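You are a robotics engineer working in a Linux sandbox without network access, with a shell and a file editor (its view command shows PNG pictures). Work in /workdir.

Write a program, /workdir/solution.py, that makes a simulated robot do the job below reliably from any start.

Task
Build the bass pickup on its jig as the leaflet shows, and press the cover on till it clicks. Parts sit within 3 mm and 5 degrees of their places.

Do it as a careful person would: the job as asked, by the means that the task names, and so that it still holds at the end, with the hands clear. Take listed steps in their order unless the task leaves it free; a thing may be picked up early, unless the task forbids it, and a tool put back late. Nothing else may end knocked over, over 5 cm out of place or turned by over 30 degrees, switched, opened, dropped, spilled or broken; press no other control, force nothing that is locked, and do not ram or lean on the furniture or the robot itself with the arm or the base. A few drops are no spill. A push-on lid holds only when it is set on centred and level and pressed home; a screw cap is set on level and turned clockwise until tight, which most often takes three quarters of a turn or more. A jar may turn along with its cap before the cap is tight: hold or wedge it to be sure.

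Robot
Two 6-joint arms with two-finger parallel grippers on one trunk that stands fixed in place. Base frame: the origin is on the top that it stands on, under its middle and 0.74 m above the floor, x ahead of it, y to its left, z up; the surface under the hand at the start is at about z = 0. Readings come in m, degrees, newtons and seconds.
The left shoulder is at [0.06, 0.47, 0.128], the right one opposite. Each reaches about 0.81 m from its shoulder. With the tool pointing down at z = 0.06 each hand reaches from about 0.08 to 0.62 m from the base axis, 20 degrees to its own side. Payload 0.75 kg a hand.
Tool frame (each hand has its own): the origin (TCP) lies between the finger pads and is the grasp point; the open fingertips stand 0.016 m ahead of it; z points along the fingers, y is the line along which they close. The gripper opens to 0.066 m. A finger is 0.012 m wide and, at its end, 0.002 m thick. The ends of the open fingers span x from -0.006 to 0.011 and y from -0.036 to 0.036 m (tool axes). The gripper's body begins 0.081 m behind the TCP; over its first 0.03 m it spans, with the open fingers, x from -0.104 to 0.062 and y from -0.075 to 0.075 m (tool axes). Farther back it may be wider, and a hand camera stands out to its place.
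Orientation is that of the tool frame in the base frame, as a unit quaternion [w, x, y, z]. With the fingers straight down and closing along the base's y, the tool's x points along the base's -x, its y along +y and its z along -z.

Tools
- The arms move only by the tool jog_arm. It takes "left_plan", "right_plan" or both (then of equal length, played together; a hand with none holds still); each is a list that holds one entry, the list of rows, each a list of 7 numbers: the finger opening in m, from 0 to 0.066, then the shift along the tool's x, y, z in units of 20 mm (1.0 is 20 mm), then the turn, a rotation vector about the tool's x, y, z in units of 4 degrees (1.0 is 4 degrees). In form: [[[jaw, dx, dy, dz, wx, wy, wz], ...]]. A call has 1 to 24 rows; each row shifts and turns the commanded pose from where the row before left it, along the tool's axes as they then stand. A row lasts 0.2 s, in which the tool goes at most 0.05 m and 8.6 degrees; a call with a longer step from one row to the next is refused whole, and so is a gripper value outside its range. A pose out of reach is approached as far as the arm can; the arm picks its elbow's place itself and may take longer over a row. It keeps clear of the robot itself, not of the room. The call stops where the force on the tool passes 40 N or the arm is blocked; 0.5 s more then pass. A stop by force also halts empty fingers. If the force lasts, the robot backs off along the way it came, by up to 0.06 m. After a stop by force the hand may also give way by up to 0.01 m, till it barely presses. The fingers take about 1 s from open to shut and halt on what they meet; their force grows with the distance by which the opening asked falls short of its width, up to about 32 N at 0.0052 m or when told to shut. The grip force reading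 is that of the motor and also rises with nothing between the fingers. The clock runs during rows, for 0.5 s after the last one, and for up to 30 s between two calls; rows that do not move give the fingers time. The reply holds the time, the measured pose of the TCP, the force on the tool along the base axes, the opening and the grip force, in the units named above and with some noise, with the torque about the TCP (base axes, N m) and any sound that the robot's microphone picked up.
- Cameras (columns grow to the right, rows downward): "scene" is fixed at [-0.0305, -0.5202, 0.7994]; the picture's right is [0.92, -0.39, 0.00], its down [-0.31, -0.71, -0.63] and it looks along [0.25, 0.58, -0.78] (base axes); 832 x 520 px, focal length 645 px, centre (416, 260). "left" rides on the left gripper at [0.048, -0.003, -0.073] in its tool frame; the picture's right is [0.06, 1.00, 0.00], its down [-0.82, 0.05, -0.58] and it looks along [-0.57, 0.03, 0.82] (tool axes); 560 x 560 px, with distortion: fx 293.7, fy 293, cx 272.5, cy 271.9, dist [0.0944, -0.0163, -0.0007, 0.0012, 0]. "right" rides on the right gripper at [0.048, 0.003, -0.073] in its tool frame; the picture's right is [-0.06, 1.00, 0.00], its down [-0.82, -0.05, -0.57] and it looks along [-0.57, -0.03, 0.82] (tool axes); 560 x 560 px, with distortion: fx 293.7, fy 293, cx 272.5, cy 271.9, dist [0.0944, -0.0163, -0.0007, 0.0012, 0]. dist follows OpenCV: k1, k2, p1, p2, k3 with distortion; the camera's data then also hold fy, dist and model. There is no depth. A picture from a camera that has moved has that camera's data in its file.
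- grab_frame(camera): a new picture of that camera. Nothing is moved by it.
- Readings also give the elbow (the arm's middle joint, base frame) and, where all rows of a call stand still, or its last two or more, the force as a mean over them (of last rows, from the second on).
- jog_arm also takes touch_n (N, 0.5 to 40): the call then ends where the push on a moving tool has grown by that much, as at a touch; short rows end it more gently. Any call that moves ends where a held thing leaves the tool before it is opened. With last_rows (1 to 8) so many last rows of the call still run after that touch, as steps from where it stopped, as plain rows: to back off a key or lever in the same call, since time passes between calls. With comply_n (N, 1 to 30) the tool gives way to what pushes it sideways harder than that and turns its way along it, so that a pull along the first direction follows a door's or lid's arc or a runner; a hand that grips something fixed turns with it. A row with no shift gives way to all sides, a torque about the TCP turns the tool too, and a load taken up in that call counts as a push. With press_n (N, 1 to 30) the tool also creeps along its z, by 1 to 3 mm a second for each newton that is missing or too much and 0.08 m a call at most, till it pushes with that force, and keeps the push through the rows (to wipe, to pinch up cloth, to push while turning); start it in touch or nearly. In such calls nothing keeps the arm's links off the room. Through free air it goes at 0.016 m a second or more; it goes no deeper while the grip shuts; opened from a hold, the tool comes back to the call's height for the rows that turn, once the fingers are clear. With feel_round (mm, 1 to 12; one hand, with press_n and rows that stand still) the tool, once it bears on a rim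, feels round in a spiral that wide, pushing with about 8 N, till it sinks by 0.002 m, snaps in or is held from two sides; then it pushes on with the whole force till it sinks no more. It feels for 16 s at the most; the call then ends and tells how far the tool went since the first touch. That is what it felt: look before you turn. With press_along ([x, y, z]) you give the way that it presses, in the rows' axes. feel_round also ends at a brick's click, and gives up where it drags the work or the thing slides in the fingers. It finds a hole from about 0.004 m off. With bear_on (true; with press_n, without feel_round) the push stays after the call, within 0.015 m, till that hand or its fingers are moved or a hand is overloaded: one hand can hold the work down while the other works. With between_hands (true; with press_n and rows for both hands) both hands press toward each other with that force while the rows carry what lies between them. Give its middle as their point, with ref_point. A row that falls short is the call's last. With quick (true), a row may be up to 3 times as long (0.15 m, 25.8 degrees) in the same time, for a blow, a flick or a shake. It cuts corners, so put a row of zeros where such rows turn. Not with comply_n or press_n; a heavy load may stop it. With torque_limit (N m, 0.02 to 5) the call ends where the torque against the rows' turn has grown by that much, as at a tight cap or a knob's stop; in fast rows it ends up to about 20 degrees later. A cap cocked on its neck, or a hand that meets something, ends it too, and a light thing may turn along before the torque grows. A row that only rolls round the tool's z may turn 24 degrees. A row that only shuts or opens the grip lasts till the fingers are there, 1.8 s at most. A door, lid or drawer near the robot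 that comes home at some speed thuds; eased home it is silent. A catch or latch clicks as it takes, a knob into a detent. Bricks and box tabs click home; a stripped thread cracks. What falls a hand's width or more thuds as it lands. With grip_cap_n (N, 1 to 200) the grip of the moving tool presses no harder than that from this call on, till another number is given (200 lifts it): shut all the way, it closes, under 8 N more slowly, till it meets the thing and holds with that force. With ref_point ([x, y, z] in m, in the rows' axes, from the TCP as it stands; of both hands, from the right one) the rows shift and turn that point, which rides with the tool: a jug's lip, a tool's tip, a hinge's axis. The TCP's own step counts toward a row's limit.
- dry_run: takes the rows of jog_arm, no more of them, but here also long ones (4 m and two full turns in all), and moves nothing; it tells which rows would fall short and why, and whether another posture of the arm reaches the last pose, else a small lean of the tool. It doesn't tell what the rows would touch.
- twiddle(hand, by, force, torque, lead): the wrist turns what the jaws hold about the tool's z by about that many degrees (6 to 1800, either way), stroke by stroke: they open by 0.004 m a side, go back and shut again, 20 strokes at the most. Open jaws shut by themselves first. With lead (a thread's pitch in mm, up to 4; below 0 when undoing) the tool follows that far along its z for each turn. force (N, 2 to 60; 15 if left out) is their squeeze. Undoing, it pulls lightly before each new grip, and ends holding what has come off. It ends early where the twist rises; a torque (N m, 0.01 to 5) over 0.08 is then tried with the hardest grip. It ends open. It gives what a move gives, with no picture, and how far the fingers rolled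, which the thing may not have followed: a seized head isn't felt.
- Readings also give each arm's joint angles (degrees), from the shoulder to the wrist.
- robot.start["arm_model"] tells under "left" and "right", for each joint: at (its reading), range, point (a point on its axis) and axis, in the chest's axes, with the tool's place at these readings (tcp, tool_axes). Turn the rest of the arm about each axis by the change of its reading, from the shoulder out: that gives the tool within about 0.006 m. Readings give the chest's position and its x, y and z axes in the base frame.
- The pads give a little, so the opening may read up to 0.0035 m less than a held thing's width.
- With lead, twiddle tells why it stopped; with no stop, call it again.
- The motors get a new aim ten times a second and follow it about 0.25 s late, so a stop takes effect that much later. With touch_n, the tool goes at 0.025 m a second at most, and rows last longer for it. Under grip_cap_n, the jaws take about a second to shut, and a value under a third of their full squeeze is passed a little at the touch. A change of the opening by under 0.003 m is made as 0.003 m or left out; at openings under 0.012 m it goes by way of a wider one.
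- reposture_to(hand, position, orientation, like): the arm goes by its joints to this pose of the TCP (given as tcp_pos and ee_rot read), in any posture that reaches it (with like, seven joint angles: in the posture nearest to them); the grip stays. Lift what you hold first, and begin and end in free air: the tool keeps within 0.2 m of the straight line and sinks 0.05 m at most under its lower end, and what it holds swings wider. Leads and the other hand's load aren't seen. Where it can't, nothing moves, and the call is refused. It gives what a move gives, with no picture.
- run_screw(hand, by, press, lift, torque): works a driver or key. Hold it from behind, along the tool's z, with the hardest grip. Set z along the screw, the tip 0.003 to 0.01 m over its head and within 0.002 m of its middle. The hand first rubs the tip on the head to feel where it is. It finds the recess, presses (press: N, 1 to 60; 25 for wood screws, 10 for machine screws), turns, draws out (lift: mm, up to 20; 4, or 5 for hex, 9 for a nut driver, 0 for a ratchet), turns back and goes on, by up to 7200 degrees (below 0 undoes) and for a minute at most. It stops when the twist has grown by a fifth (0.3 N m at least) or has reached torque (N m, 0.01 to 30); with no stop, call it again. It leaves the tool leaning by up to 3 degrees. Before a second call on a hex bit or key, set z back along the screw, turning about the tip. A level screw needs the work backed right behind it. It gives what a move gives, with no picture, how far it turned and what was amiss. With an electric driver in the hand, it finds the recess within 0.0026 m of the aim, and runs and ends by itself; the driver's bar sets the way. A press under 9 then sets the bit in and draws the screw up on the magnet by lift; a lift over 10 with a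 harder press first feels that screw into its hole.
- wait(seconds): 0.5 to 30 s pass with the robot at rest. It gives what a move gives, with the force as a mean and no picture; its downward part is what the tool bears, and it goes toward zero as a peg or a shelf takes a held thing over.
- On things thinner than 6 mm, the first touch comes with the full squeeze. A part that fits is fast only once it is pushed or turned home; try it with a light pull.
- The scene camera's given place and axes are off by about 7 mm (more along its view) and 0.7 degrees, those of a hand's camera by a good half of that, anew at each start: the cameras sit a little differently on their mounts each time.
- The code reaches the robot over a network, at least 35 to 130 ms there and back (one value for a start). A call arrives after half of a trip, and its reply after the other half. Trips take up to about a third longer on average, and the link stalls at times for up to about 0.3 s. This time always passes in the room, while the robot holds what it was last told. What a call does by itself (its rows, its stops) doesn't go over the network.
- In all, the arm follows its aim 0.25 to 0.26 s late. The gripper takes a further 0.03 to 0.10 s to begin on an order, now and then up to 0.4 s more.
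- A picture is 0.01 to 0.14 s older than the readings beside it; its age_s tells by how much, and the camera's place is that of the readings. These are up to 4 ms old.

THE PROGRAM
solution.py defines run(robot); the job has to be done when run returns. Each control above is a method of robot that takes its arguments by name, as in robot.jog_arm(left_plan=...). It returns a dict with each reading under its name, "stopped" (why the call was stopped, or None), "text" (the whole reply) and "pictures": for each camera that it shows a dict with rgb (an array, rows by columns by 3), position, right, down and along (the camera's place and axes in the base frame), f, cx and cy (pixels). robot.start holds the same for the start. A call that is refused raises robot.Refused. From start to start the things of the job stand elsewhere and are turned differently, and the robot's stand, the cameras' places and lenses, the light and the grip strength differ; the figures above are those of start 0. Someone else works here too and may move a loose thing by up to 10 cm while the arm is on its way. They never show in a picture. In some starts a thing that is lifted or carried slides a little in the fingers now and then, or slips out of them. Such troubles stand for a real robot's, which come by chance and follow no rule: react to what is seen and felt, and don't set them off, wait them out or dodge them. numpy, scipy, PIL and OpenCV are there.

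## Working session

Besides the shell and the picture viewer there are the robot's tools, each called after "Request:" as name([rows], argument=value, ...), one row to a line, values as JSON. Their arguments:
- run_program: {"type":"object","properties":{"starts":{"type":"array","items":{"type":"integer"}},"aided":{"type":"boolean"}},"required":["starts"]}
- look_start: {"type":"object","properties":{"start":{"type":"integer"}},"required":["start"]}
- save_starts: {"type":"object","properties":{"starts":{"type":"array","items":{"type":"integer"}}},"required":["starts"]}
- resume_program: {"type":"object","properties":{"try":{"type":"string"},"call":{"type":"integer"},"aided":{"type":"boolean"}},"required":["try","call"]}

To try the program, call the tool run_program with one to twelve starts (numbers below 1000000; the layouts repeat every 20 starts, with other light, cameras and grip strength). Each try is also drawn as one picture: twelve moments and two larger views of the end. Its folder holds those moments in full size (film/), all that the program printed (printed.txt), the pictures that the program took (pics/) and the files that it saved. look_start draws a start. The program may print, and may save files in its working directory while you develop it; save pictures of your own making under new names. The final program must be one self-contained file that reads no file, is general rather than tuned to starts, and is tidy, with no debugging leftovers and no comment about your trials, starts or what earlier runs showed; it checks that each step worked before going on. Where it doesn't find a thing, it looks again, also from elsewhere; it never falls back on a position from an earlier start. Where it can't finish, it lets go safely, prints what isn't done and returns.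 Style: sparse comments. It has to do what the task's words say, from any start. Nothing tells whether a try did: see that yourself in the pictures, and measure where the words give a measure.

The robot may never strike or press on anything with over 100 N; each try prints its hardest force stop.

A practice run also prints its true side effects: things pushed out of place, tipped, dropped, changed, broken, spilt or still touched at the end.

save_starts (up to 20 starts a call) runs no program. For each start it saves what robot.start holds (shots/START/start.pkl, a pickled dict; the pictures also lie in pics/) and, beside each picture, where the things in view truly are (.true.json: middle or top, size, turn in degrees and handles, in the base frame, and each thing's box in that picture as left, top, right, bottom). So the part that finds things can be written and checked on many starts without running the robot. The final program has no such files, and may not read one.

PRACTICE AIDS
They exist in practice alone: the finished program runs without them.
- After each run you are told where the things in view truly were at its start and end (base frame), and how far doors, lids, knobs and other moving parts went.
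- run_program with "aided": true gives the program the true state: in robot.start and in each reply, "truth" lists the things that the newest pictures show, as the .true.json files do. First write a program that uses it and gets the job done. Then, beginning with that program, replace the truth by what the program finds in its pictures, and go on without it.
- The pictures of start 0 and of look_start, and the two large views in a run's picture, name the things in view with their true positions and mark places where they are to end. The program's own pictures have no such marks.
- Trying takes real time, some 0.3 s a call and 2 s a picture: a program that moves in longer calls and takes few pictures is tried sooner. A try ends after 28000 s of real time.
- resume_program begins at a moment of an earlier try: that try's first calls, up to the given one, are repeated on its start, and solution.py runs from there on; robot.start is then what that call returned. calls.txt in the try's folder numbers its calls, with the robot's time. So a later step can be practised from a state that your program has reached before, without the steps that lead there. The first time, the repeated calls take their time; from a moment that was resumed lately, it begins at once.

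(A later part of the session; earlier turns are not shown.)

Request:
run_program(starts=[144,146,147,149,150,153,145,148,151,152,155,156])

```text
start 144: the program ran to its end; ended at 670 s after 451 calls; force stops 0; side effects: none; picture: runs/036_start144/film.png
truly, at the start (base frame, m): pickup baseplate middle [0.206, 0.21, 0.027], turned -90.0 degrees; bar magnet middle [0.281, 0.21, 0.023], turned -90.0 degrees; pickup coil middle [0.483, 0.268, 0.006], turned -146.0 degrees; pickup coil middle [0.413, 0.092, 0.011], turned 92.0 degrees; pole piece middle [0.125, -0.151, 0.01], turned 175.0 degrees; pole piece middle [0.177, -0.116, 0.023], turned 61.0 degrees; pole piece middle [0.121, -0.128, 0.01], turned 92.0 degrees; pole piece middle [0.284, -0.177, 0.023], turned 64.0 degrees; pole piece middle [0.179, -0.051, 0.023], turned 59.0 degrees; pole piece middle [0.228, 0.126, 0.023], turned 45.0 degrees; pole piece middle [0.248, -0.202, 0.023], turned -90.0 degrees; pole piece middle [0.155, -0.244, 0.01], turned -114.0 degrees; pickup cover middle [0.34, -0.248, 0.023], turned -34.0 degrees; pickup jig middle [0.251, 0.005, 0.026], turned -90.0 degrees; pickup work board middle [0.276, 0.005, 0.011], turned -90.0 degrees; bass pickup leaflet middle [0.529, -0.003, 0.133], turned -91.0 degrees
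truly, at the end (base frame, m): pickup baseplate middle [0.251, 0.006, 0.037], turned -90.0 degrees; bar magnet middle [0.252, 0.006, 0.035], turned -90.0 degrees; pickup coil middle [0.263, 0.006, 0.044], turned 90.0 degrees; pickup coil middle [0.24, 0.006, 0.044], turned 90.0 degrees; pole piece middle [0.24, -0.004, 0.043], turned 128.0 degrees; pole piece middle [0.24, -0.023, 0.043], turned 90.0 degrees; pole piece middle [0.24, 0.015, 0.043], turned 32.0 degrees; pole piece middle [0.263, 0.015, 0.043], turned 99.0 degrees; pole piece middle [0.263, -0.004, 0.043], turned 45.0 degrees; pole piece middle [0.263, -0.023, 0.043], turned 47.0 degrees; pole piece middle [0.263, 0.034, 0.043], turned -46.0 degrees; pole piece middle [0.24, 0.034, 0.043], turned -62.0 degrees; pickup cover middle [0.251, 0.006, 0.042], turned 90.0 degrees; flannel middle [0.365, 0.433, 0.02], its own corners [[0.36, 0.536, 0.001], [0.299, 0.426, 0.002], [0.37, 0.309, 0.014], [0.435, 0.53, 0.001]], 30% lying open; sanding block middle [0.626, -0.445, 0.015], turned -15.0 degrees; tall glass middle [0.615, -0.623, 0.075], turned -90.0 degrees
The pickup is built and its cover has clicked on.

start 146: the program ran to its end; ended at 630 s after 440 calls; force stops 0; side effects: none; picture: runs/036_start146/film.png
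truly, at the start (base frame, m): pickup baseplate middle [0.206, 0.11, 0.027], turned -90.0 degrees; bar magnet middle [0.281, 0.11, 0.023], turned -90.0 degrees; pickup coil middle [0.354, 0.12, 0.019], turned -90.0 degrees; pickup coil middle [0.378, 0.011, 0.019], turned -108.0 degrees; pole piece middle [0.241, -0.199, 0.023], turned -28.0 degrees; pole piece middle [0.117, -0.272, 0.01], turned 94.0 degrees; pole piece middle [0.196, -0.207, 0.023], turned 66.0 degrees; pole piece middle [0.14, -0.378, 0.01], turned -82.0 degrees; pole piece middle [0.143, -0.249, 0.01], turned -54.0 degrees; pole piece middle [0.174, -0.249, 0.023], turned 134.0 degrees; pole piece middle [0.152, -0.29, 0.01], turned 148.0 degrees; pole piece middle [0.402, -0.346, 0.005], turned -88.0 degrees; pickup cover middle [0.351, -0.272, 0.023], turned 38.0 degrees; flannel middle [0.365, 0.333, 0.02], its own corners [[0.36, 0.436, 0.001], [0.299, 0.326, 0.002], [0.37, 0.209, 0.014], [0.435, 0.43, 0.001]], 30% lying open; glue bottle middle [0.636, 0.635, 0.088], turned -70.0 degrees; bass pickup leaflet middle [0.531, -0.126, 0.133], turned -85.0 degrees
truly, at the end (base frame, m): pickup baseplate middle [0.251, -0.094, 0.037], turned -90.0 degrees; bar magnet middle [0.25, -0.094, 0.035], turned -90.0 degrees; pickup coil middle [0.262, -0.094, 0.044], turned -90.0 degrees; pickup coil middle [0.239, -0.095, 0.044], turned -90.0 degrees; pole piece middle [0.262, -0.123, 0.043], turned -24.0 degrees; pole piece middle [0.239, -0.104, 0.043], turned 105.0 degrees; pole piece middle [0.262, -0.104, 0.043], turned 73.0 degrees; pole piece middle [0.239, -0.066, 0.043], turned -63.0 degrees; pole piece middle [0.262, -0.066, 0.043], turned -53.0 degrees; pole piece middle [0.262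, -0.085, 0.043], turned 143.0 degrees; pole piece middle [0.239, -0.123, 0.043], turned -157.0 degrees; pole piece middle [0.239, -0.085, 0.043], turned 105.0 degrees; pickup cover middle [0.251, -0.094, 0.042], turned 90.0 degrees; flannel middle [0.365, 0.333, 0.02], its own corners [[0.36, 0.436, 0.001], [0.299, 0.326, 0.002], [0.37, 0.209, 0.014], [0.435, 0.43, 0.001]], 30% lying open; bass pickup leaflet middle [0.531, -0.126, 0.133], turned -85.0 degrees; sanding block middle [0.626, -0.545, 0.015], turned -15.0 degrees
The pickup is built and its cover has clicked on.

start 147: the program ran to its end; ended at 623 s after 437 calls; force stops 0; side effects: none; picture: runs/036_start147/film.png
truly, at the start (base frame, m): pickup baseplate middle [0.206, 0.21, 0.027], turned -90.0 degrees; bar magnet middle [0.281, 0.21, 0.023], turned -90.0 degrees; pickup coil middle [0.387, 0.261, 0.019], turned 40.0 degrees; pickup coil middle [0.367, -0.148, 0.019], turned 117.0 degrees; pole piece middle [0.175, -0.111, 0.023], turned 95.0 degrees; pole piece middle [0.165, -0.136, 0.023], turned -13.0 degrees; pole piece middle [0.259, 0.106, 0.023], turned -97.0 degrees; pole piece middle [0.401, -0.213, 0.005], turned -89.0 degrees; pole piece middle [0.28, -0.173, 0.023], turned -65.0 degrees; pole piece middle [0.107, -0.163, 0.01], turned 68.0 degrees; pole piece middle [0.139, -0.191, 0.01], turned 159.0 degrees; pole piece middle [0.164, -0.266, 0.023], turned 22.0 degrees; pickup cover middle [0.314, -0.295, 0.019], turned 127.0 degrees; bass pickup leaflet middle [0.525, -0.007, 0.133], turned -91.0 degrees; pickup jig middle [0.251, 0.005, 0.026], turned -90.0 degrees; pickup work board middle [0.276, 0.005, 0.011], turned -90.0 degrees
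truly, at the end (base frame, m): pickup baseplate middle [0.251, 0.006, 0.037], turned -90.0 degrees; pickup coil middle [0.239, 0.006, 0.044], turned -90.0 degrees; pickup coil middle [0.262, 0.006, 0.044], turned 90.0 degrees; pole piece middle [0.263, -0.004, 0.043], turned 107.0 degrees; pole piece middle [0.262, 0.015, 0.043], turned 6.0 degrees; pole piece middle [0.239, -0.004, 0.043], turned -121.0 degrees; pole piece middle [0.239, 0.034, 0.043], turned 62.0 degrees; pole piece middle [0.263, -0.023, 0.043], turned -42.0 degrees; pole piece middle [0.262, 0.034, 0.043], turned 179.0 degrees; pole piece middle [0.239, -0.023, 0.043], turned 59.0 degrees; pickup cover middle [0.251, 0.006, 0.042], turned -90.0 degrees; flannel middle [0.365, 0.433, 0.02], its own corners [[0.36, 0.536, 0.001], [0.299, 0.426, 0.002], [0.37, 0.309, 0.014], [0.435, 0.53, 0.001]], 30% lying open; sanding block middle [0.626, -0.445, 0.015], turned -15.0 degrees; tall glass middle [0.614, -0.624, 0.075], turned -90.0 degrees
The pickup is built and its cover has clicked on.

start 149: the program ran to its end; ended at 890 s after 570 calls; force stops 0; side effects: none; picture: runs/036_start149/film.png
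truly, at the start (base frame, m): pickup baseplate middle [0.106, 0.16, 0.027], turned -90.0 degrees; bar magnet middle [0.181, 0.16, 0.023], turned -90.0 degrees; pickup coil middle [0.211, 0.071, 0.019], turned 170.0 degrees; pickup coil middle [0.282, -0.048, 0.019], turned 108.0 degrees; pole piece middle [0.005, -0.195, 0.01], turned -76.0 degrees; pole piece middle [0.051, -0.175, 0.005], turned -90.0 degrees; pole piece middle [0.015, -0.237, 0.01], turned 41.0 degrees; pole piece middle [0.045, -0.244, 0.01], turned -93.0 degrees; pole piece middle [0.142, -0.324, 0.023], turned 2.0 degrees; pickup cover middle [0.232, -0.339, 0.02], turned 54.0 degrees; flannel middle [0.265, 0.383, 0.02], its own corners [[0.26, 0.486, 0.001], [0.199, 0.376, 0.002], [0.27, 0.259, 0.014], [0.335, 0.48, 0.001]], 30% lying open; glue bottle middle [0.536, 0.685, 0.088], turned -70.0 degrees; art brush middle [0.529, -0.66, 0.125], turned 5.0 degrees; sanding block middle [0.526, -0.495, 0.015], turned -15.0 degrees; art brush middle [0.536, -0.67, 0.126], turned 9.0 degrees; art brush middle [0.521, -0.693, 0.126], turned -72.0 degrees
truly, at the end (base frame, m): pickup baseplate middle [0.151, -0.044, 0.037], turned -90.0 degrees; pickup coil middle [0.163, -0.044, 0.044], turned 90.0 degrees; pickup coil middle [0.14, -0.044, 0.044], turned 90.0 degrees; pole piece middle [0.162, -0.073, 0.043], turned -92.0 degrees; pole piece middle [0.14, -0.035, 0.043], turned -137.0 degrees; pole piece middle [0.162, -0.054, 0.043], turned 152.0 degrees; pole piece middle [0.14, -0.054, 0.043], turned -26.0 degrees; pole piece middle [0.162, -0.015, 0.043], turned 159.0 degrees; pole piece middle [0.14, -0.073, 0.043], turned -165.0 degrees; pole piece middle [0.162, -0.034, 0.043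], turned 24.0 degrees; pickup cover middle [0.151, -0.044, 0.042], turned 90.0 degrees; flannel middle [0.265, 0.383, 0.02], its own corners [[0.26, 0.486, 0.001], [0.199, 0.376, 0.002], [0.27, 0.259, 0.014], [0.335, 0.48, 0.001]], 30% lying open; sanding block middle [0.526, -0.495, 0.015], turned -15.0 degrees; art brush middle [0.529, -0.66, 0.125], turned 5.0 degrees; art brush middle [0.536, -0.67, 0.126], turned 9.0 degrees; art brush middle [0.521, -0.693, 0.126], turned -72.0 degrees
The pickup is built and its cover has clicked on.

start 150: the program ran to its end; ended at 705 s after 455 calls; force stops 0; side effects: none; picture: runs/036_start150/film.png
truly, at the start (base frame, m): pickup baseplate middle [0.206, 0.21, 0.027], turned -90.0 degrees; bar magnet middle [0.281, 0.21, 0.023], turned -90.0 degrees; pickup coil middle [0.404, 0.159, 0.006], turned -90.0 degrees; pickup coil middle [0.336, -0.134, 0.019], turned -168.0 degrees; pole piece middle [0.27, -0.202, 0.023], turned -94.0 degrees; pole piece middle [0.269, -0.113, 0.023], turned -67.0 degrees; pole piece middle [0.139, -0.164, 0.01], turned 64.0 degrees; pole piece middle [0.151, -0.217, 0.005], turned 86.0 degrees; pole piece middle [0.149, -0.128, 0.01], turned 142.0 degrees; pole piece middle [0.179, -0.131, 0.023], turned -49.0 degrees; pole piece middle [0.129, -0.201, 0.01], turned -147.0 degrees; pole piece middle [0.147, -0.262, 0.01], turned -76.0 degrees; pickup cover middle [0.27, -0.289, 0.018], turned -6.0 degrees; pickup jig middle [0.251, 0.005, 0.026], turned -90.0 degrees; pickup work board middle [0.276, 0.005, 0.011], turned -90.0 degrees; bass pickup leaflet middle [0.534, -0.032, 0.133], turned -91.0 degrees
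truly, at the end (base frame, m): pickup baseplate middle [0.251, 0.006, 0.037], turned -90.0 degrees; bar magnet middle [0.251, 0.006, 0.035], turned -90.0 degrees; pickup coil middle [0.263, 0.006, 0.044], turned -90.0 degrees; pickup coil middle [0.24, 0.006, 0.044], turned -90.0 degrees; pole piece middle [0.263, -0.004, 0.043], turned -73.0 degrees; pole piece middle [0.263, -0.023, 0.043], turned -75.0 degrees; pole piece middle [0.24, -0.023, 0.043], turned 83.0 degrees; pole piece middle [0.24, 0.035, 0.043], turned -94.0 degrees; pole piece middle [0.262, 0.035, 0.043], turned -149.0 degrees; pole piece middle [0.262, 0.016, 0.043], turned -27.0 degrees; pole piece middle [0.24, -0.003, 0.043], turned -122.0 degrees; pole piece middle [0.24, 0.016, 0.043], turned -16.0 degrees; pickup cover middle [0.251, 0.006, 0.042], turned 90.0 degrees; flannel middle [0.365, 0.433, 0.02], its own corners [[0.36, 0.536, 0.001], [0.299, 0.426, 0.002], [0.37, 0.309, 0.014], [0.435, 0.53, 0.001]], 30% lying open; art brush middle [0.629, -0.61, 0.125], turned 5.0 degrees; sanding block middle [0.626, -0.445, 0.015], turned -15.0 degrees
The pickup is built and its cover has clicked on.

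start 153: the program ran to its end; ended at 770 s after 495 calls; force stops 0; side effects: none; picture: runs/036_start153/film.png
truly, at the start (base frame, m): pickup baseplate middle [0.106, 0.21, 0.027], turned -90.0 degrees; bar magnet middle [0.181, 0.21, 0.023], turned -90.0 degrees; pickup coil middle [0.285, 0.25, 0.019], turned 171.0 degrees; pickup coil middle [0.281, -0.001, 0.019], turned 138.0 degrees; pole piece middle [0.025, 0.128, 0.01], turned -17.0 degrees; pole piece middle [0.081, -0.058, 0.023], turned 1.0 degrees; pole piece middle [0.073, -0.177, 0.023], turned 2.0 degrees; pole piece middle [0.162, -0.297, 0.01], turned -43.0 degrees; pole piece middle [0.074, -0.113, 0.023], turned -23.0 degrees; pole piece middle [0.141, -0.103, 0.023], turned -35.0 degrees; pole piece middle [0.178, -0.093, 0.023], turned -76.0 degrees; pole piece middle [0.153, -0.26, 0.023], turned 103.0 degrees; pickup cover middle [0.046, -0.291, 0.017], turned -176.0 degrees; flannel middle [0.265, 0.433, 0.02], its own corners [[0.26, 0.536, 0.001], [0.199, 0.426, 0.002], [0.27, 0.309, 0.014], [0.335, 0.53, 0.001]], 30% lying open; glue bottle middle [0.536, 0.735, 0.088], turned -70.0 degrees; bass pickup leaflet middle [0.436, 0.005, 0.133], turned -90.0 degrees
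truly, at the end (base frame, m): pickup baseplate middle [0.151, 0.006, 0.037], turned -90.0 degrees; bar magnet middle [0.151, 0.005, 0.035], turned -90.0 degrees; pickup coil middle [0.162, 0.005, 0.044], turned 90.0 degrees; pickup coil middle [0.14, 0.006, 0.044], turned 90.0 degrees; pole piece middle [0.139, 0.035, 0.043], turned 44.0 degrees; pole piece middle [0.14, -0.004, 0.043], turned -42.0 degrees; pole piece middle [0.14, 0.015, 0.043], turned -20.0 degrees; pole piece middle [0.163, 0.034, 0.043], turned -106.0 degrees; pole piece middle [0.14, -0.023, 0.043], turned -56.0 degrees; pole piece middle [0.162, -0.004, 0.043], turned -26.0 degrees; pole piece middle [0.162, -0.023, 0.043], turned -32.0 degrees; pole piece middle [0.162, 0.015, 0.043], turned -149.0 degrees; pickup cover middle [0.151, 0.006, 0.042], turned 90.0 degrees; flannel middle [0.265, 0.433, 0.02], its own corners [[0.26, 0.536, 0.001], [0.199, 0.426, 0.002], [0.27, 0.309, 0.014], [0.335, 0.53, 0.001]], 30% lying open; art brush middle [0.529, -0.61, 0.125], turned 5.0 degrees; sanding block middle [0.526, -0.445, 0.015], turned -15.0 degrees
The pickup is built and its cover has clicked on.

start 145: the program ran to its end; ended at 564 s after 395 calls; force stops 0; side effects: none; picture: runs/036_start145/film.png
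truly, at the start (base frame, m): pickup baseplate middle [0.156, 0.16, 0.027], turned -90.0 degrees; bar magnet middle [0.231, 0.16, 0.023], turned -90.0 degrees; pickup coil middle [0.304, 0.17, 0.019], turned -90.0 degrees; pickup coil middle [0.317, 0.059, 0.019], turned -91.0 degrees; pole piece middle [0.178, -0.142, 0.023], turned -156.0 degrees; pole piece middle [0.124, -0.224, 0.023], turned -34.0 degrees; pole piece middle [0.1, -0.25, 0.01], turned -55.0 degrees; pole piece middle [0.154, -0.288, 0.023], turned -90.0 degrees; pole piece middle [0.127, 0.004, 0.023], turned -30.0 degrees; pole piece middle [0.098, -0.205, 0.01], turned 58.0 degrees; pole piece middle [0.17, 0.053, 0.023], turned 35.0 degrees; pole piece middle [0.276, -0.331, 0.01], turned -14.0 degrees; pickup cover middle [0.169, -0.344, 0.018], turned -13.0 degrees; flannel middle [0.315, 0.383, 0.02], its own corners [[0.31, 0.486, 0.001], [0.249, 0.376, 0.002], [0.32, 0.259, 0.014], [0.385, 0.48, 0.001]], 30% lying open; glue bottle middle [0.586, 0.685, 0.088], turned -70.0 degrees; art brush middle [0.579, -0.66, 0.125], turned 5.0 degrees
truly, at the end (base frame, m): pickup baseplate middle [0.201, -0.044, 0.037], turned -90.0 degrees; pickup coil middle [0.212, -0.045, 0.044], turned -90.0 degrees; pickup coil middle [0.189, -0.044, 0.044], turned -90.0 degrees; pole piece middle [0.212, -0.054, 0.043], turned -153.0 degrees; pole piece middle [0.212, -0.035, 0.043], turned -53.0 degrees; pole piece middle [0.189, -0.054, 0.043], turned -152.0 degrees; pole piece middle [0.212, -0.016, 0.043], turned -60.0 degrees; pole piece middle [0.19, -0.015, 0.043], turned 45.0 degrees; pole piece middle [0.189, -0.072, 0.043], turned 131.0 degrees; pole piece middle [0.212, -0.073, 0.043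], turned 63.0 degrees; pole piece middle [0.189, -0.035, 0.043], turned 59.0 degrees; pickup cover middle [0.201, -0.044, 0.042], turned 90.0 degrees; flannel middle [0.315, 0.383, 0.02], its own corners [[0.31, 0.486, 0.001], [0.249, 0.376, 0.002], [0.32, 0.259, 0.014], [0.385, 0.48, 0.001]], 30% lying open; sanding block middle [0.576, -0.495, 0.015], turned -15.0 degrees; art brush middle [0.579, -0.66, 0.125], turned 5.0 degrees; art brush middle [0.586, -0.67, 0.126], turned 9.0 degrees
The pickup is built and its cover has clicked on.

start 148: the program ran to its end; ended at 574 s after 400 calls; force stops 0; side effects: none; picture: runs/036_start148/film.png
truly, at the start (base frame, m): pickup baseplate middle [0.156, 0.21, 0.027], turned -90.0 degrees; bar magnet middle [0.231, 0.21, 0.023], turned -90.0 degrees; pickup coil middle [0.299, 0.022, 0.019], turned 43.0 degrees; pickup coil middle [0.315, -0.106, 0.019], turned -5.0 degrees; pole piece middle [0.071, -0.108, 0.01], turned -156.0 degrees; pole piece middle [0.099, -0.167, 0.01], turned -122.0 degrees; pole piece middle [0.16, -0.089, 0.023], turned -145.0 degrees; pole piece middle [0.12, -0.244, 0.023], turned -15.0 degrees; pole piece middle [0.096, -0.192, 0.01], turned -106.0 degrees; pole piece middle [0.127, -0.14, 0.023], turned 72.0 degrees; pole piece middle [0.134, -0.036, 0.023], turned -49.0 degrees; pole piece middle [0.096, -0.262, 0.01], turned -1.0 degrees; pickup cover middle [0.279, -0.226, 0.023], turned -26.0 degrees; bass pickup leaflet middle [0.481, 0.004, 0.133], turned -88.0 degrees; pickup jig middle [0.201, 0.005, 0.026], turned -90.0 degrees; pickup work board middle [0.226, 0.005, 0.011], turned -90.0 degrees
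truly, at the end (base frame, m): pickup baseplate middle [0.201, 0.006, 0.037], turned -90.0 degrees; bar magnet middle [0.201, 0.005, 0.035], turned -90.0 degrees; pickup coil middle [0.19, 0.006, 0.044], turned 90.0 degrees; pickup coil middle [0.212, 0.006, 0.044], turned 90.0 degrees; pole piece middle [0.19, -0.023, 0.043], turned 143.0 degrees; pole piece middle [0.212, -0.023, 0.043], turned -178.0 degrees; pole piece middle [0.212, 0.034, 0.043], turned -46.0 degrees; pole piece middle [0.189, -0.004, 0.043], turned 176.0 degrees; pole piece middle [0.212, -0.004, 0.043], turned 4.0 degrees; pole piece middle [0.212, 0.015, 0.043], turned -110.0 degrees; pole piece middle [0.19, 0.015, 0.043], turned -57.0 degrees; pickup cover middle [0.201, 0.006, 0.042], turned 90.0 degrees; flannel middle [0.315, 0.433, 0.02], its own corners [[0.31, 0.536, 0.001], [0.249, 0.426, 0.002], [0.32, 0.309, 0.014], [0.385, 0.53, 0.001]], 30% lying open; sanding block middle [0.576, -0.445, 0.015], turned -15.0 degrees; art brush middle [0.571, -0.643, 0.126], turned -72.0 degrees; tall glass middle [0.565, -0.623, 0.075], turned -90.0 degrees
The pickup is built and its cover has clicked on.

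start 151: the program ran to its end; ended at 547 s after 401 calls; force stops 0; side effects: none; picture: runs/036_start151/film.png
truly, at the start (base frame, m): pickup baseplate middle [0.156, 0.11, 0.027], turned -90.0 degrees; bar magnet middle [0.231, 0.11, 0.023], turned -90.0 degrees; pickup coil middle [0.295, -0.047, 0.019], turned 132.0 degrees; pickup coil middle [0.295, 0.034, 0.019], turned 14.0 degrees; pole piece middle [0.092, -0.293, 0.01], turned -114.0 degrees; pole piece middle [0.225, -0.232, 0.023], turned 142.0 degrees; pole piece middle [0.221, 0.031, 0.023], turned 77.0 degrees; pole piece middle [0.223, -0.357, 0.023], turned 12.0 degrees; pole piece middle [0.182, -0.202, 0.023], turned 159.0 degrees; pole piece middle [0.056, -0.273, 0.01], turned -115.0 degrees; pole piece middle [0.13, -0.291, 0.023], turned -57.0 degrees; pole piece middle [0.335, -0.31, 0.023], turned -105.0 degrees; pickup cover middle [0.281, -0.275, 0.023], turned -90.0 degrees; pickup jig middle [0.201, -0.095, 0.026], turned -90.0 degrees; pickup work board middle [0.226, -0.095, 0.011], turned -90.0 degrees; bass pickup leaflet middle [0.475, -0.148, 0.133], turned -92.0 degrees
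truly, at the end (base frame, m): pickup baseplate middle [0.202, -0.094, 0.037], turned -90.0 degrees; pickup coil middle [0.19, -0.095, 0.044], turned 90.0 degrees; pole piece middle [0.19, -0.104, 0.043], turned -97.0 degrees; pole piece middle [0.213, -0.123, 0.043], turned 164.0 degrees; pole piece middle [0.19, -0.085, 0.043], turned 112.0 degrees; pole piece middle [0.19, -0.123, 0.043], turned 70.0 degrees; pole piece middle [0.213, -0.104, 0.043], turned 165.0 degrees; pole piece middle [0.19, -0.066, 0.043], turned 117.0 degrees; pole piece middle [0.213, -0.085, 0.043], turned -45.0 degrees; pole piece middle [0.213, -0.066, 0.043], turned -91.0 degrees; pickup cover middle [0.202, -0.094, 0.042], turned -90.0 degrees; flannel middle [0.315, 0.333, 0.02], its own corners [[0.31, 0.436, 0.001], [0.249, 0.326, 0.002], [0.32, 0.209, 0.014], [0.385, 0.43, 0.001]], 30% lying open; bass pickup leaflet middle [0.475, -0.148, 0.133], turned -92.0 degrees; sanding block middle [0.576, -0.545, 0.015], turned -15.0 degrees; pickup work board middle [0.226, -0.095, 0.011], turned -90.0 degrees; pickup jig middle [0.201, -0.095, 0.026], turned -90.0 degrees
The pickup is built and its cover has clicked on.

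start 152: the program ran to its end; ended at 654 s after 462 calls; force stops 0; side effects: none; picture: runs/036_start152/film.png
truly, at the start (base frame, m): pickup baseplate middle [0.156, 0.11, 0.027], turned -90.0 degrees; bar magnet middle [0.231, 0.11, 0.023], turned -90.0 degrees; pickup coil middle [0.281, -0.146, 0.019], turned -75.0 degrees; pickup coil middle [0.314, -0.003, 0.019], turned -90.0 degrees; pole piece middle [0.087, -0.209, 0.01], turned 57.0 degrees; pole piece middle [0.219, -0.269, 0.023], turned -20.0 degrees; pole piece middle [0.129, -0.242, 0.023], turned -118.0 degrees; pole piece middle [0.263, -0.3, 0.023], turned 13.0 degrees; pole piece middle [0.188, 0.015, 0.023], turned -175.0 degrees; pole piece middle [0.133, -0.303, 0.023], turned 41.0 degrees; pole piece middle [0.219, -0.241, 0.023], turned -164.0 degrees; pole piece middle [0.362, -0.317, 0.01], turned -16.0 degrees; pickup cover middle [0.283, -0.362, 0.023], turned -178.0 degrees; flannel middle [0.315, 0.333, 0.02], its own corners [[0.31, 0.436, 0.001], [0.249, 0.326, 0.002], [0.32, 0.209, 0.014], [0.385, 0.43, 0.001]], 30% lying open; glue bottle middle [0.586, 0.635, 0.088], turned -70.0 degrees; art brush middle [0.579, -0.71, 0.125], turned 5.0 degrees
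truly, at the end (base frame, m): pickup baseplate middle [0.201, -0.094, 0.037], turned -90.0 degrees; pickup coil middle [0.189, -0.094, 0.044], turned -90.0 degrees; pole piece middle [0.213, -0.103, 0.043], turned 32.0 degrees; pole piece middle [0.213, -0.065, 0.043], turned -89.0 degrees; pole piece middle [0.213, -0.084, 0.043], turned 69.0 degrees; pole piece middle [0.189, -0.122, 0.043], turned 62.0 degrees; pole piece middle [0.213, -0.122, 0.043], turned -138.0 degrees; pickup cover middle [0.201, -0.094, 0.042], turned -91.0 degrees; flannel middle [0.315, 0.333, 0.02], its own corners [[0.31, 0.436, 0.001], [0.249, 0.326, 0.002], [0.32, 0.209, 0.014], [0.385, 0.43, 0.001]], 30% lying open; sanding block middle [0.576, -0.545, 0.015], turned -15.0 degrees; bass pickup leaflet middle [0.486, -0.095, 0.133], turned -90.0 degrees; art brush middle [0.579, -0.71, 0.125], turned 5.0 degrees; art brush middle [0.586, -0.72, 0.126], turned 9.0 degrees; pickup work board middle [0.226, -0.095, 0.011], turned -90.0 degrees; art brush middle [0.571, -0.743, 0.126], turned -72.0 degrees; art brush middle [0.581, -0.737, 0.126], turned -40.0 degrees
The pickup is built and its cover has clicked on.

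start 155: the program ran to its end; ended at 948 s after 610 calls; force stops 0; side effects: none; picture: runs/036_start155/film.png
truly, at the start (base frame, m): pickup baseplate middle [0.156, 0.16, 0.027], turned -90.0 degrees; bar magnet middle [0.231, 0.16, 0.023], turned -90.0 degrees; pickup coil middle [0.322, 0.208, 0.019], turned -23.0 degrees; pickup coil middle [0.319, -0.038, 0.019], turned -118.0 degrees; pole piece middle [0.121, -0.229, 0.023], turned -166.0 degrees; pole piece middle [0.22, -0.229, 0.023], turned -123.0 degrees; pole piece middle [0.074, -0.167, 0.01], turned -26.0 degrees; pole piece middle [0.145, -0.338, 0.005], turned 0.0 degrees; pole piece middle [0.219, -0.2, 0.023], turned 135.0 degrees; pole piece middle [0.14, 0.083, 0.023], turned -5.0 degrees; pole piece middle [0.119, -0.165, 0.023], turned -8.0 degrees; pole piece middle [0.289, -0.31, 0.023], turned -143.0 degrees; pickup cover middle [0.281, -0.225, 0.023], turned -90.0 degrees; bass pickup leaflet middle [0.481, -0.06, 0.133], turned -89.0 degrees; pickup jig middle [0.201, -0.045, 0.026], turned -90.0 degrees; pickup work board middle [0.226, -0.045, 0.011], turned -90.0 degrees
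truly, at the end (base frame, m): pickup baseplate middle [0.202, -0.043, 0.037], turned -90.0 degrees; pickup coil middle [0.213, -0.043, 0.044], turned -90.0 degrees; pole piece middle [0.214, -0.034, 0.043], turned -89.0 degrees; pole piece middle [0.191, -0.053, 0.043], turned -89.0 degrees; pole piece middle [0.19, -0.034, 0.043], turned 149.0 degrees; pole piece middle [0.19, -0.015, 0.043], turned -46.0 degrees; pole piece middle [0.214, -0.072, 0.043], turned 62.0 degrees; pole piece middle [0.214, -0.053, 0.043], turned -58.0 degrees; pole piece middle [0.191, -0.072, 0.043], turned -91.0 degrees; pickup cover middle [0.202, -0.043, 0.042], turned -90.0 degrees; flannel middle [0.315, 0.383, 0.02], its own corners [[0.31, 0.486, 0.001], [0.249, 0.376, 0.002], [0.32, 0.259, 0.014], [0.385, 0.48, 0.001]], 30% lying open; sanding block middle [0.576, -0.495, 0.015], turned -15.0 degrees; art brush middle [0.579, -0.66, 0.125], turned 5.0 degrees; art brush middle [0.586, -0.67, 0.126], turned 9.0 degrees; art brush middle [0.571, -0.693, 0.126], turned -72.0 degrees; art brush middle [0.581, -0.687, 0.126], turned -40.0 degrees
The pickup is built and its cover has clicked on.

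start 156: the program ran to its end; ended at 735 s after 507 calls; force stops 0; side effects: none; picture: runs/036_start156/film.png
truly, at the start (base frame, m): pickup baseplate middle [0.206, 0.21, 0.027], turned -90.0 degrees; bar magnet middle [0.281, 0.21, 0.023], turned -90.0 degrees; pickup coil middle [0.374, -0.117, 0.019], turned 17.0 degrees; pickup coil middle [0.374, 0.105, 0.019], turned -78.0 degrees; pole piece middle [0.163, 0.113, 0.023], turned 41.0 degrees; pole piece middle [0.151, -0.113, 0.005], turned 82.0 degrees; pole piece middle [0.148, -0.202, 0.01], turned 18.0 degrees; pole piece middle [0.302, -0.222, 0.023], turned 56.0 degrees; pole piece middle [0.25, -0.102, 0.023], turned 22.0 degrees; pole piece middle [0.278, -0.189, 0.023], turned 107.0 degrees; pole piece middle [0.115, -0.149, 0.01], turned 120.0 degrees; pole piece middle [0.206, -0.269, 0.023], turned -122.0 degrees; pickup cover middle [0.316, -0.297, 0.019], turned 125.0 degrees; pickup jig middle [0.251, 0.005, 0.026], turned -90.0 degrees; pickup work board middle [0.276, 0.005, 0.011], turned -90.0 degrees; bass pickup leaflet middle [0.536, -0.008, 0.133], turned -88.0 degrees
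truly, at the end (base frame, m): pickup baseplate middle [0.251, 0.006, 0.037], turned -90.0 degrees; pickup coil middle [0.262, 0.006, 0.044], turned 90.0 degrees; pickup coil middle [0.24, 0.006, 0.044], turned -90.0 degrees; pole piece middle [0.24, 0.015, 0.043], turned 42.0 degrees; pole piece middle [0.263, 0.034, 0.043], turned 81.0 degrees; pole piece middle [0.263, 0.015, 0.043], turned 81.0 degrees; pole piece middle [0.263, -0.023, 0.043], turned 51.0 degrees; pole piece middle [0.263, -0.004, 0.043], turned 134.0 degrees; pole piece middle [0.24, -0.003, 0.043], turned 46.0 degrees; pole piece middle [0.24, -0.023, 0.043], turned -95.0 degrees; pickup cover middle [0.251, 0.006, 0.042], turned -90.0 degrees; flannel middle [0.365, 0.433, 0.02], its own corners [[0.36, 0.536, 0.001], [0.299, 0.426, 0.002], [0.37, 0.309, 0.014], [0.435, 0.53, 0.001]], 30% lying open; sanding block middle [0.626, -0.445, 0.015], turned -15.0 degrees; tall glass middle [0.615, -0.623, 0.075], turned -90.0 degrees
The pickup is built and its cover has clicked on.
```

```bash
cd /workdir/dev && cp ../solution.py good_036.py && mkdir -p src036 && cp s_*.py src036/ && ./trb 36 200; cat ../runs/036_start155/printed.txt | tail -20; ls ../runs/036_start155
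```

```text
== 144
 660.0   press [ 0.3  -0.03 -0.3   1.46 -0.54  0.11] [-4.9, -10.8, 31.3]
 669.9 REAL 1094 {'reposture_to': 3, 'jog_arm': 667, 'grab_frame': 164} cpu 111
== 145
 476.9 STOP right None ["row 2 (row 2: the arm would meet the robot's body; short by 0.003 m and 0.0 degrees)"]
 476.9 TROUBLE the right arm was stopped
 554.3   press [ 0.15 -0.07 -0.34  1.   -0.61  0.09] [-3.8, -10.9, 31.8]
 563.8 REAL 929 {'reposture_to': 4, 'jog_arm': 568, 'grab_frame': 150} cpu 73
== 146
 288.2   before release False [ 0.06  0.36 15.71  2.12 -0.11 -0.36] [15.68 15.73]
 403.0 STOP right None ["row 14 (row 14: the arm would meet the robot's body; short by 0.006 m and 1.0 degrees)"]
 403.0 TROUBLE the right arm was stopped
 621.1   press [ 0.36  0.68 -0.52  0.93 -0.5  -0.01] [-4.8, -8.1, 31.3]
 630.1 REAL 1040 {'reposture_to': 3, 'jog_arm': 672, 'grab_frame': 152} cpu 86
== 147
 613.1   press [-0.42 -0.25 -0.22  1.13 -0.55 -0.01] [-4.3, -10.4, 30.3]
 622.8 REAL 1023 {'reposture_to': 2, 'jog_arm': 663, 'grab_frame': 149} cpu 79
== 148
 564.0   press [-0.18  0.92  0.05  0.96 -0.3   0.02] [-3.8, -12.8, 31.7]
 574.0 REAL 932 {'reposture_to': 4, 'jog_arm': 593, 'grab_frame': 139} cpu 68
== 149
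 645.9   before release False [-0.75  0.74 15.13  0.9   0.3   0.02] [15.13 15.14]
 669.5   before release False [ 0.73  0.1  15.22  0.94  0.16  0.04] [15.21 15.22]
 695.3   before release False [-0.03  0.17 15.19  0.87 -0.01 -0.01] [15.18 15.2 ]
 719.6   before release False [ 0.15  1.53 15.13  0.83  0.41  0.47] [15.13 15.14]
 746.7   before release False [ 0.48 -0.09 15.18  1.19 -0.03  0.16] [15.17 15.19]
 772.3   before release False [ 0.82 -0.62 15.21  0.54  0.54  0.07] [15.21 15.21]
 774.6 TROUBLE the pole would not go in
 880.6   press [-1.43  1.73 -0.9   1.03 -0.06  0.15] [-1.2, -11.7, 31.2]
 890.1 REAL 1481 {'reposture_to': 3, 'jog_arm': 989, 'grab_frame': 194} cpu 131
== 150
 218.7   hooked [ 0.09  0.18 -1.1  -0.19 -0.17  0.  ] [ 9.   -0.04 -0.  ]
 694.5   press [-0.72 -0.18  0.05  1.11 -0.6   0.09] [-4.6, -10.8, 32.2]
 705.0 REAL 1115 {'reposture_to': 3, 'jog_arm': 717, 'grab_frame': 154} cpu 107
== 151
 477.0 TROUBLE the cover is not where it should be
 537.7   press [ 0.36  0.95 -0.51  1.02 -0.29  0.28] [-3.9, -8.5, 32.4]
 547.0 REAL 892 {'reposture_to': 2, 'jog_arm': 543, 'grab_frame': 148} cpu 71
== 152
 437.2   press [ 0.41  0.56 -0.78  0.   -0.06 -0.07] [0.6, 1.3, 6.1]
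 493.0 TROUBLE the cover is not where it should be
 550.0   before release False [ 0.29  0.5  16.98  0.1   0.16 -0.27] [17.05 16.91]
 574.8   before release False [-0.61 -0.72 11.46 -0.02  0.07  0.05] [11.45 11.48]
 600.1   before release False [ 0.7  -0.39 16.94  0.12 -0.05 -0.35] [17.03 16.86]
 643.9   press [ 1.07  0.74 -1.04  1.06 -0.39 -0.07] [-4.3, -12.2, 32.7]
 653.5 REAL 1072 {'reposture_to': 3, 'jog_arm': 721, 'grab_frame': 155} cpu 71
== 153
 219.1   press [-1.23  0.37 -0.54 -0.07  0.28 -0.1 ] [0.4, 2.1, 6.5]
 616.3   before release False [ 0.13 -0.28 16.44 -0.74  0.11 -0.02] [16.44 16.43]
 644.8   before release False [-0.54  0.16 16.5  -0.64 -0.34  0.31] [16.51 16.49]
 670.0   before release False [-0.93  0.49 16.39  0.77 -1.15  0.04] [16.4  16.38]
 760.4   press [ 1.17  0.85  0.01  1.28  0.23 -0.08] [0.0, -12.9, 30.7]
 770.1 REAL 1246 {'reposture_to': 3, 'jog_arm': 826, 'grab_frame': 172} cpu 110
== 155
 328.7 TROUBLE the pole is not where it should be
 389.8   before release False [ 0.68 -1.25 15.87 -3.42  0.84 -0.1 ] [15.89 15.84]
 416.0   before release False [ 0.88  1.35 14.22  1.39 -0.03  0.12] [14.21 14.23]
 860.5   before release False [-0.05 -0.05 16.68  0.15 -0.57  0.05] [16.56 16.79]
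 916.8   press [-0.81  1.16  0.88  0.33  0.1   0.04] [0.7, 0.5, 5.9]
 938.1   press [-2.25 -1.33 -1.02  0.6  -0.24 -0.15] [-3.8, -10.0, 31.4]
 947.8 REAL 1458 {'reposture_to': 3, 'jog_arm': 1004, 'grab_frame': 202} cpu 130
== 156
 145.8 STOP left stopped in row 15 (left hand): the held thing left the tool; the commanded pose is now the measured one []
 145.8 TROUBLE the left arm was stopped
 180.2 STOP left stopped in row 5 (left hand): the held thing left the tool; the commanded pose is now the measured one []
 180.2 TROUBLE the left arm was stopped
 244.7 STOP right stopped in row 6 (right hand): the held thing left the tool; the commanded pose is now the measured one []
 244.7 TROUBLE the right arm was stopped
 724.5   press [ 0.92  0.06 -0.59  1.4  -0.71 -0.09] [-3.7, -9.7, 31.5]
 734.9 REAL 1131 {'reposture_to': 5, 'jog_arm': 732, 'grab_frame': 174} cpu 93
The pickup is built and its cover has clicked on.
calls.txt
db.pkl
dbg.txt
film
film.png
pics
printed.txt
solution.py
```

View /workdir/runs/036_start152/film.png

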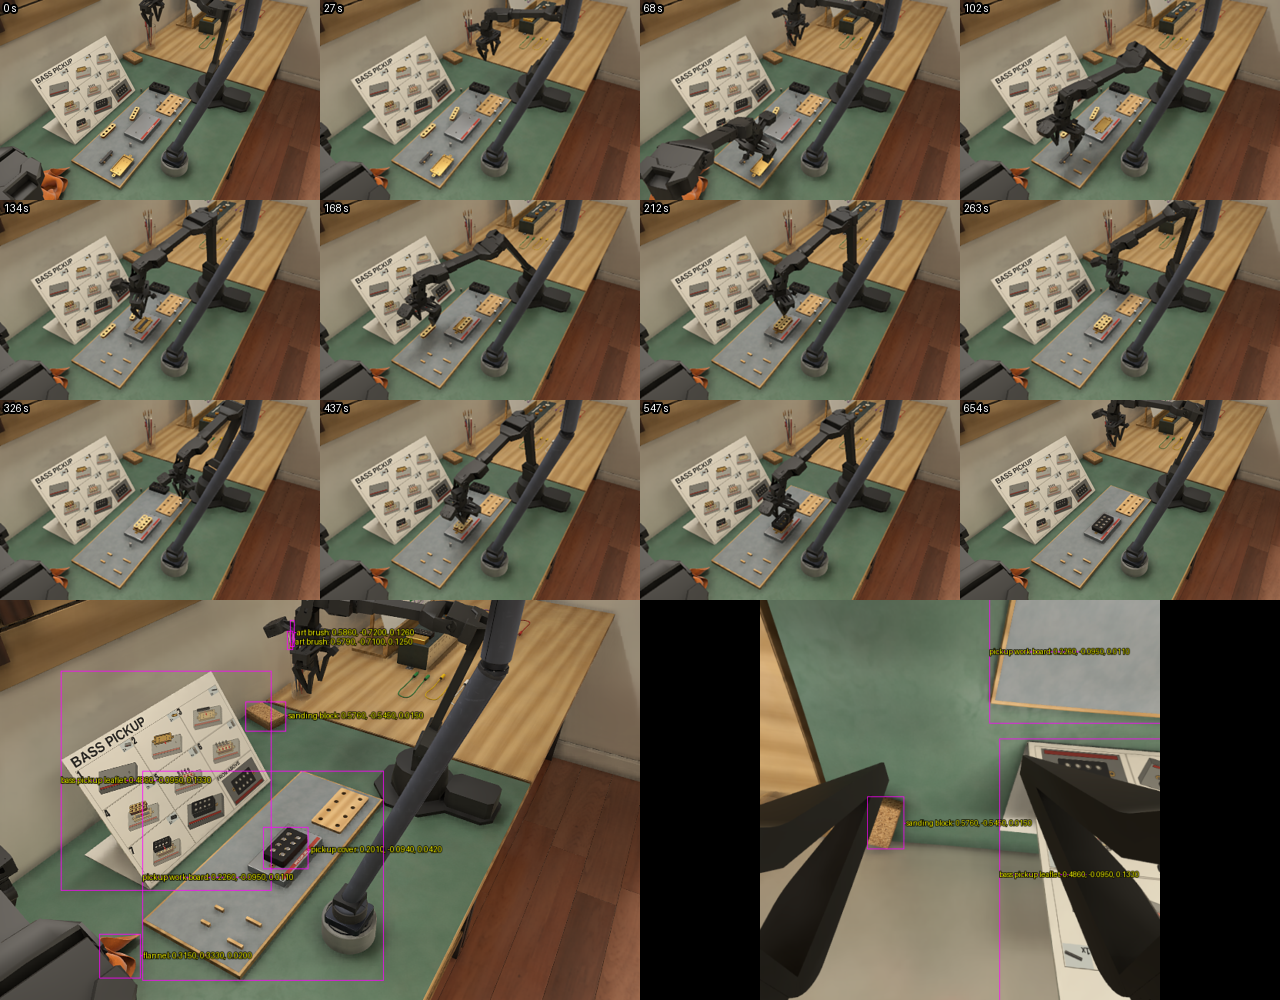

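```bash
cd /workdir/dev && ./lg 36_149 600 830 | cut -c1-190 | head -150
```

```text
 604.7   see pole 0.70 44 [-2.22  3.37  0.09  0.05  0.07  0.  ]
 604.7 PLAN 11 pole [-148.19 -147.1    10.01] right 4.18 to [-11.53  28.5   32.9 ] hold [ 46.66  12.5  143.59]
 607.5   see pole 0.69 44 [ 0.23 -0.35  0.08  0.06  0.08  0.01]
 610.3   see pole 0.68 44 [-1.93  1.61  0.24  0.09  0.13  0.02]
 614.3   grip pole 8.00 [ 1.55  1.13 -0.17]
 614.3   held pole 0.56 0.56 82 [-1.91 -0.28  0.08  0.55 -3.19 -0.17]
 621.0   held pole 0.60 0.60 82 [ 0.36 -0.02 -0.22  0.16  0.91 -0.06]
 622.2   held pole 0.62 0.62 82 [ 0.3   0.05 -0.19 -0.09  0.71  0.02]
 622.2   bearer 0.92 89 [-0.07 -0.93  0.06  0.    0.04  0.1 ]
 628.2   lower [ 0.28  0.5  15.22  0.09 -0.   -0.05] [0. 0.] [-0.5, -1.4, 4.8]
 629.3   lower [ 0.41  1.61 15.33  0.44 -0.1   0.01] [0. 0.] [0.1, -1.5, 7.2]
 632.5   lower [-1.43  1.25 15.16  0.36  0.05  0.32] [-0.14 -0.56] [-1.2, -0.3, 6.7]
 635.7   lower [-0.15  1.04 15.21  0.66 -0.23  0.08] [ 0.36 -1.  ] [-1.8, -2.5, 7.6]
 639.1   lower [ 1.21  0.91 15.15  0.6   0.06 -0.35] [ 0.41 -1.37] [-0.6, -1.2, 7.4]
 642.7   lower [-0.51  0.47 15.28  0.39  0.04 -0.18] [-0.02 -1.68] [-0.4, -2.8, 8.0]
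 645.9   lower [-0.83  0.79 15.29  0.63 -0.03 -0.03] [ 0.16 -1.85] [-1.4, -1.6, 7.8]
 645.9   held pole 0.69 0.69 70 [ 0.2   0.07 -0.13 -0.36  0.4   0.1 ]
 645.9   before release False [-0.75  0.74 15.13  0.9   0.3   0.02] [15.13 15.14]
 649.1   held pole 0.63 0.63 83 [ 0.35  0.07 -0.22 -0.32  0.86  0.09]
 649.1   bearer 0.90 95 [-0.03 -1.12  0.07  0.01  0.04  0.04]
 651.8   lower [ 0.32  1.57 14.99 -0.07 -0.12 -0.34] [0. 0.] [-0.5, 0.8, 5.1]
 653.0   lower [ 0.28  2.95 14.84  0.53 -0.07 -0.22] [0. 0.] [-0.9, -1.0, 6.9]
 656.0   lower [-0.93  1.33 15.    0.5   0.04 -0.02] [-0.1  -1.03] [-1.2, -2.9, 7.7]
 659.1   lower [ 0.04  1.09 15.05  0.52 -0.11 -0.06] [ 0.23 -1.49] [0.3, -0.9, 7.3]
 662.5   lower [ 0.02  0.9  14.93  0.58  0.03 -0.18] [ 0.21 -1.88] [0.3, -2.4, 8.2]
 665.9   lower [-0.96  0.37 15.03  0.61 -0.03  0.06] [ 0.21 -2.19] [0.0, -0.8, 7.1]
 669.5   lower [ 0.56  0.04 15.01  0.51 -0.15  0.1 ] [ 0.54 -2.32] [0.4, -0.8, 6.3]
 669.5   held pole 0.71 0.71 70 [ 0.18  0.11 -0.15 -0.5   0.34  0.14]
 669.5   before release False [ 0.73  0.1  15.22  0.94  0.16  0.04] [15.21 15.22]
 672.7   held pole 0.63 0.63 83 [ 0.35  0.07 -0.25 -0.38  0.87  0.11]
 672.7   bearer 0.93 92 [ 0.11 -0.91  0.06  0.01  0.04  0.06]
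 677.2   lower [-0.89  0.8  15.14  0.27  0.13  0.22] [0. 0.] [-0.4, -0.7, 5.6]
 678.4   lower [-0.4   1.71 15.08  0.41  0.   -0.14] [0. 0.] [-0.3, -0.7, 6.4]
 681.6   lower [-0.27  2.08 15.06  0.78 -0.15  0.16] [ 0.14 -0.6 ] [0.1, -1.5, 6.9]
 685.2   lower [-0.33 -0.36 14.91  0.51 -0.05 -0.06] [ 0.24 -1.33] [-0.8, -3.4, 8.9]
 688.8   lower [-0.1   0.79 15.07  0.4   0.01 -0.14] [ 0.35 -1.2 ] [-0.2, -1.3, 6.0]
 691.9   lower [ 0.28  0.2  14.99  0.39  0.06 -0.29] [ 0.39 -1.48] [0.2, -0.9, 6.0]
 695.3   lower [-0.01  0.24 15.03  0.44 -0.18 -0.02] [ 0.29 -1.55] [-1.6, -0.8, 7.1]
 695.3   held pole 0.71 0.71 70 [ 0.2   0.09 -0.16 -0.44  0.43  0.13]
 695.3   before release False [-0.03  0.17 15.19  0.87 -0.01 -0.01] [15.18 15.2 ]
 698.5   held pole 0.60 0.60 82 [ 0.37 -0.02 -0.29 -0.07  0.93  0.01]
 698.5   bearer 0.94 94 [ 0.22 -0.58  0.05  0.    0.03  0.05]
 701.1   lower [-0.69 -1.4  16.95 -0.17  0.01 -0.01] [0. 0.] [-0.3, 0.4, 1.4]
 702.5   lower [-0.52 -0.41 15.18  0.    0.14 -0.19] [0. 0.] [-0.2, -1.1, 3.8]
 705.7   lower [-1.18  1.23 15.13  0.36  0.17 -0.  ] [0.18 0.14] [-1.5, -5.1, 8.2]
 709.3   lower [ 0.2   1.34 15.39  0.36  0.07 -0.29] [ 0.59 -0.29] [-1.0, -1.8, 6.2]
 712.7   lower [ 0.28  0.57 15.25  0.39 -0.12 -0.17] [ 0.52 -0.75] [0.2, -1.7, 6.4]
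 716.2   lower [-0.17  0.2  15.17  0.23 -0.05  0.1 ] [ 0.43 -0.95] [-1.1, -2.5, 7.7]
 719.6   lower [ 0.51  1.44 15.37  0.41 -0.22  0.22] [ 0.49 -1.02] [0.3, 0.8, 5.8]
 719.6   held pole 0.71 0.71 70 [ 0.18  0.12 -0.15 -0.54  0.39  0.16]
 719.6   before release False [ 0.15  1.53 15.13  0.83  0.41  0.47] [15.13 15.14]
 722.8   held pole 0.63 0.63 83 [ 0.35  0.04 -0.27 -0.3   0.91  0.08]
 722.8   bearer 0.95 94 [ 0.26 -0.55  0.04  0.01  0.03  0.  ]
 728.4   lower [ 0.58 -0.77 15.02 -0.34 -0.15  0.  ] [0. 0.] [-0.5, -0.5, 2.7]
 729.6   lower [ 0.47  1.33 14.92  0.17 -0.21  0.07] [0. 0.] [-0.9, -0.9, 6.2]
 732.4   lower [-0.32  1.15 14.88  0.57  0.01 -0.01] [-0.17 -0.46] [0.4, -2.1, 6.8]
 736.0   lower [-0.85  0.5  14.86  0.33 -0.01  0.15] [-0.05 -0.87] [-0.3, -1.3, 5.6]
 739.5   lower [-0.67  0.39 14.85  0.57 -0.07  0.3 ] [ 0.24 -1.04] [-0.4, -1.7, 6.8]
 743.1   lower [-1.45  0.03 14.92  0.53  0.12  0.19] [ 0.48 -1.18] [-0.3, -2.9, 7.3]
 746.7   lower [ 0.56 -0.47 14.93  0.68 -0.23  0.1 ] [ 0.99 -1.19] [-1.4, -2.2, 5.4]
 746.7   held pole 0.70 0.70 70 [ 0.2   0.08 -0.16 -0.4   0.45  0.11]
 746.7   before release False [ 0.48 -0.09 15.18  1.19 -0.03  0.16] [15.17 15.19]
 749.9   held pole 0.62 0.62 82 [ 0.33 -0.03 -0.26 -0.05  0.87  0.01]
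 749.9   bearer 0.95 95 [ 0.31 -0.63  0.02 -0.    0.02  0.01]
 752.3   lower [-0.17 -0.48 17.57 -0.14 -0.33  0.06] [0. 0.] [0.5, 0.0, 1.5]
 753.5   lower [-0.37  0.58 15.09  0.07 -0.04 -0.33] [0. 0.] [0.1, 0.4, 3.2]
 754.6   lower [-0.53  1.32 15.09  0.34 -0.09 -0.25] [0. 0.] [-0.6, 0.1, 4.7]
 758.2   lower [-0.59 -0.14 15.17  0.33 -0.12 -0.09] [ 0.18 -0.46] [-0.2, -2.4, 6.2]
 761.4   lower [-0.59  0.37 14.97  0.31  0.02  0.04] [ 0.39 -0.41] [-0.6, -1.1, 6.8]
 765.0   lower [-0.12  0.54 14.98  0.39 -0.04  0.02] [ 0.6  -0.54] [-1.1, -2.9, 7.2]
 768.6   lower [-0.85  1.74 15.05  0.63  0.11 -0.02] [ 0.64 -0.73] [-0.7, -0.6, 6.4]
 772.3   lower [ 1.1  -0.86 14.87  0.2  -0.05 -0.07] [ 0.94 -1.34] [-0.6, -2.5, 4.7]
 772.3   held pole 0.71 0.71 70 [ 0.19  0.15 -0.16 -0.59  0.41  0.17]
 772.3   before release False [ 0.82 -0.62 15.21  0.54  0.54  0.07] [15.21 15.21]
 774.6 TROUBLE the pole would not go in
 774.6   held pole 0.62 0.62 82 [ 0.36 -0.01 -0.27 -0.12  0.97  0.03]
 778.1   held pole 0.56 0.56 83 [ 0.25  0.02 -0.22 -0.33  0.62  0.09]
 779.8   held pole 0.59 0.59 83 [ 0.4   0.06 -0.29 -0.32  1.07  0.09]
 782.3   lower [-0.58 -0.21  4.22  0.04 -0.22  0.25] [0. 0.] [-0.9, 0.4, 1.7]
 783.5   lower [-1.25 -1.16 -1.28 -0.37  0.03  0.31] [0. 0.] [-0.1, -2.2, 1.5]
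 784.8   lower [-0.6   0.12 -1.47  0.08 -0.03  0.2 ] [0. 0.] [-2.1, -3.7, 5.3]
 784.8   held pole 0.50 0.50 83 [ 0.27  0.14 -0.2  -0.58  0.6   0.17]
 784.8   before release True [-1.42  0.02 -2.27  0.27  0.46  0.34] [-2.27]
 790.4 PLAN 11 pole [ 33.58 100.02  23.  ] right 0.97 to [-11.53  28.5   32.9 ] hold [ 5.89  7.68 74.84]
 795.2   see pole 0.63 44 [ 3.24 -3.8  -0.03 -0.02  0.01  0.  ]
 795.2 PLAN 11 pole [36.82 96.22 22.97] right 1.02 to [-11.53  28.5   32.9 ] hold [ 5.89  7.68 74.84]
 797.0   see pole 0.61 44 [-0.05  0.05 -0.05 -0.04  0.01  0.  ]
 800.0   see pole 0.77 44 [ 0.05  0.25 -0.08 -0.06  0.01  0.01]
 802.9   grip pole 8.00 [-1.43 -0.52 -0.69]
 802.9   held pole 0.68 0.68 82 [ 0.01 -0.07 -0.    0.06  0.15 -0.  ]
 808.2   held pole 0.73 0.73 82 [ 0.09  0.17  0.32 -0.58  0.47  0.04]
 809.5   held pole 0.73 0.73 82 [ 0.22  0.24  0.25 -0.8   0.85  0.06]
 809.5   bearer 0.94 102 [ 0.38  0.05  0.01  0.02 -0.   -0.  ]
 815.8   lower [-0.21 -0.37 15.96 -0.16 -0.05 -0.01] [0. 0.] [-0.7, -1.0, 2.1]
 817.0   lower [-0.4   0.29 12.22 -0.01  0.03  0.07] [0. 0.] [0.0, -0.1, 1.9]
 818.1   lower [-0.56 -0.38  9.   -0.12  0.12  0.24] [0. 0.] [0.0, 0.5, 2.2]
 818.1   held pole 0.80 0.80 60 [ 0.09 -0.02  0.16  0.01  0.39 -0.  ]
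 818.1   before release True [-0.27 -0.68  8.8   0.65 -0.28  0.13] [8.8  8.81]
 823.3   inspect pole 0.79 44 [ 0.42  0.06 -0.16 -0.51  0.08  0.  ] [0.79 0.78 0.75 0.34 0.24 0.45 0.46]
```

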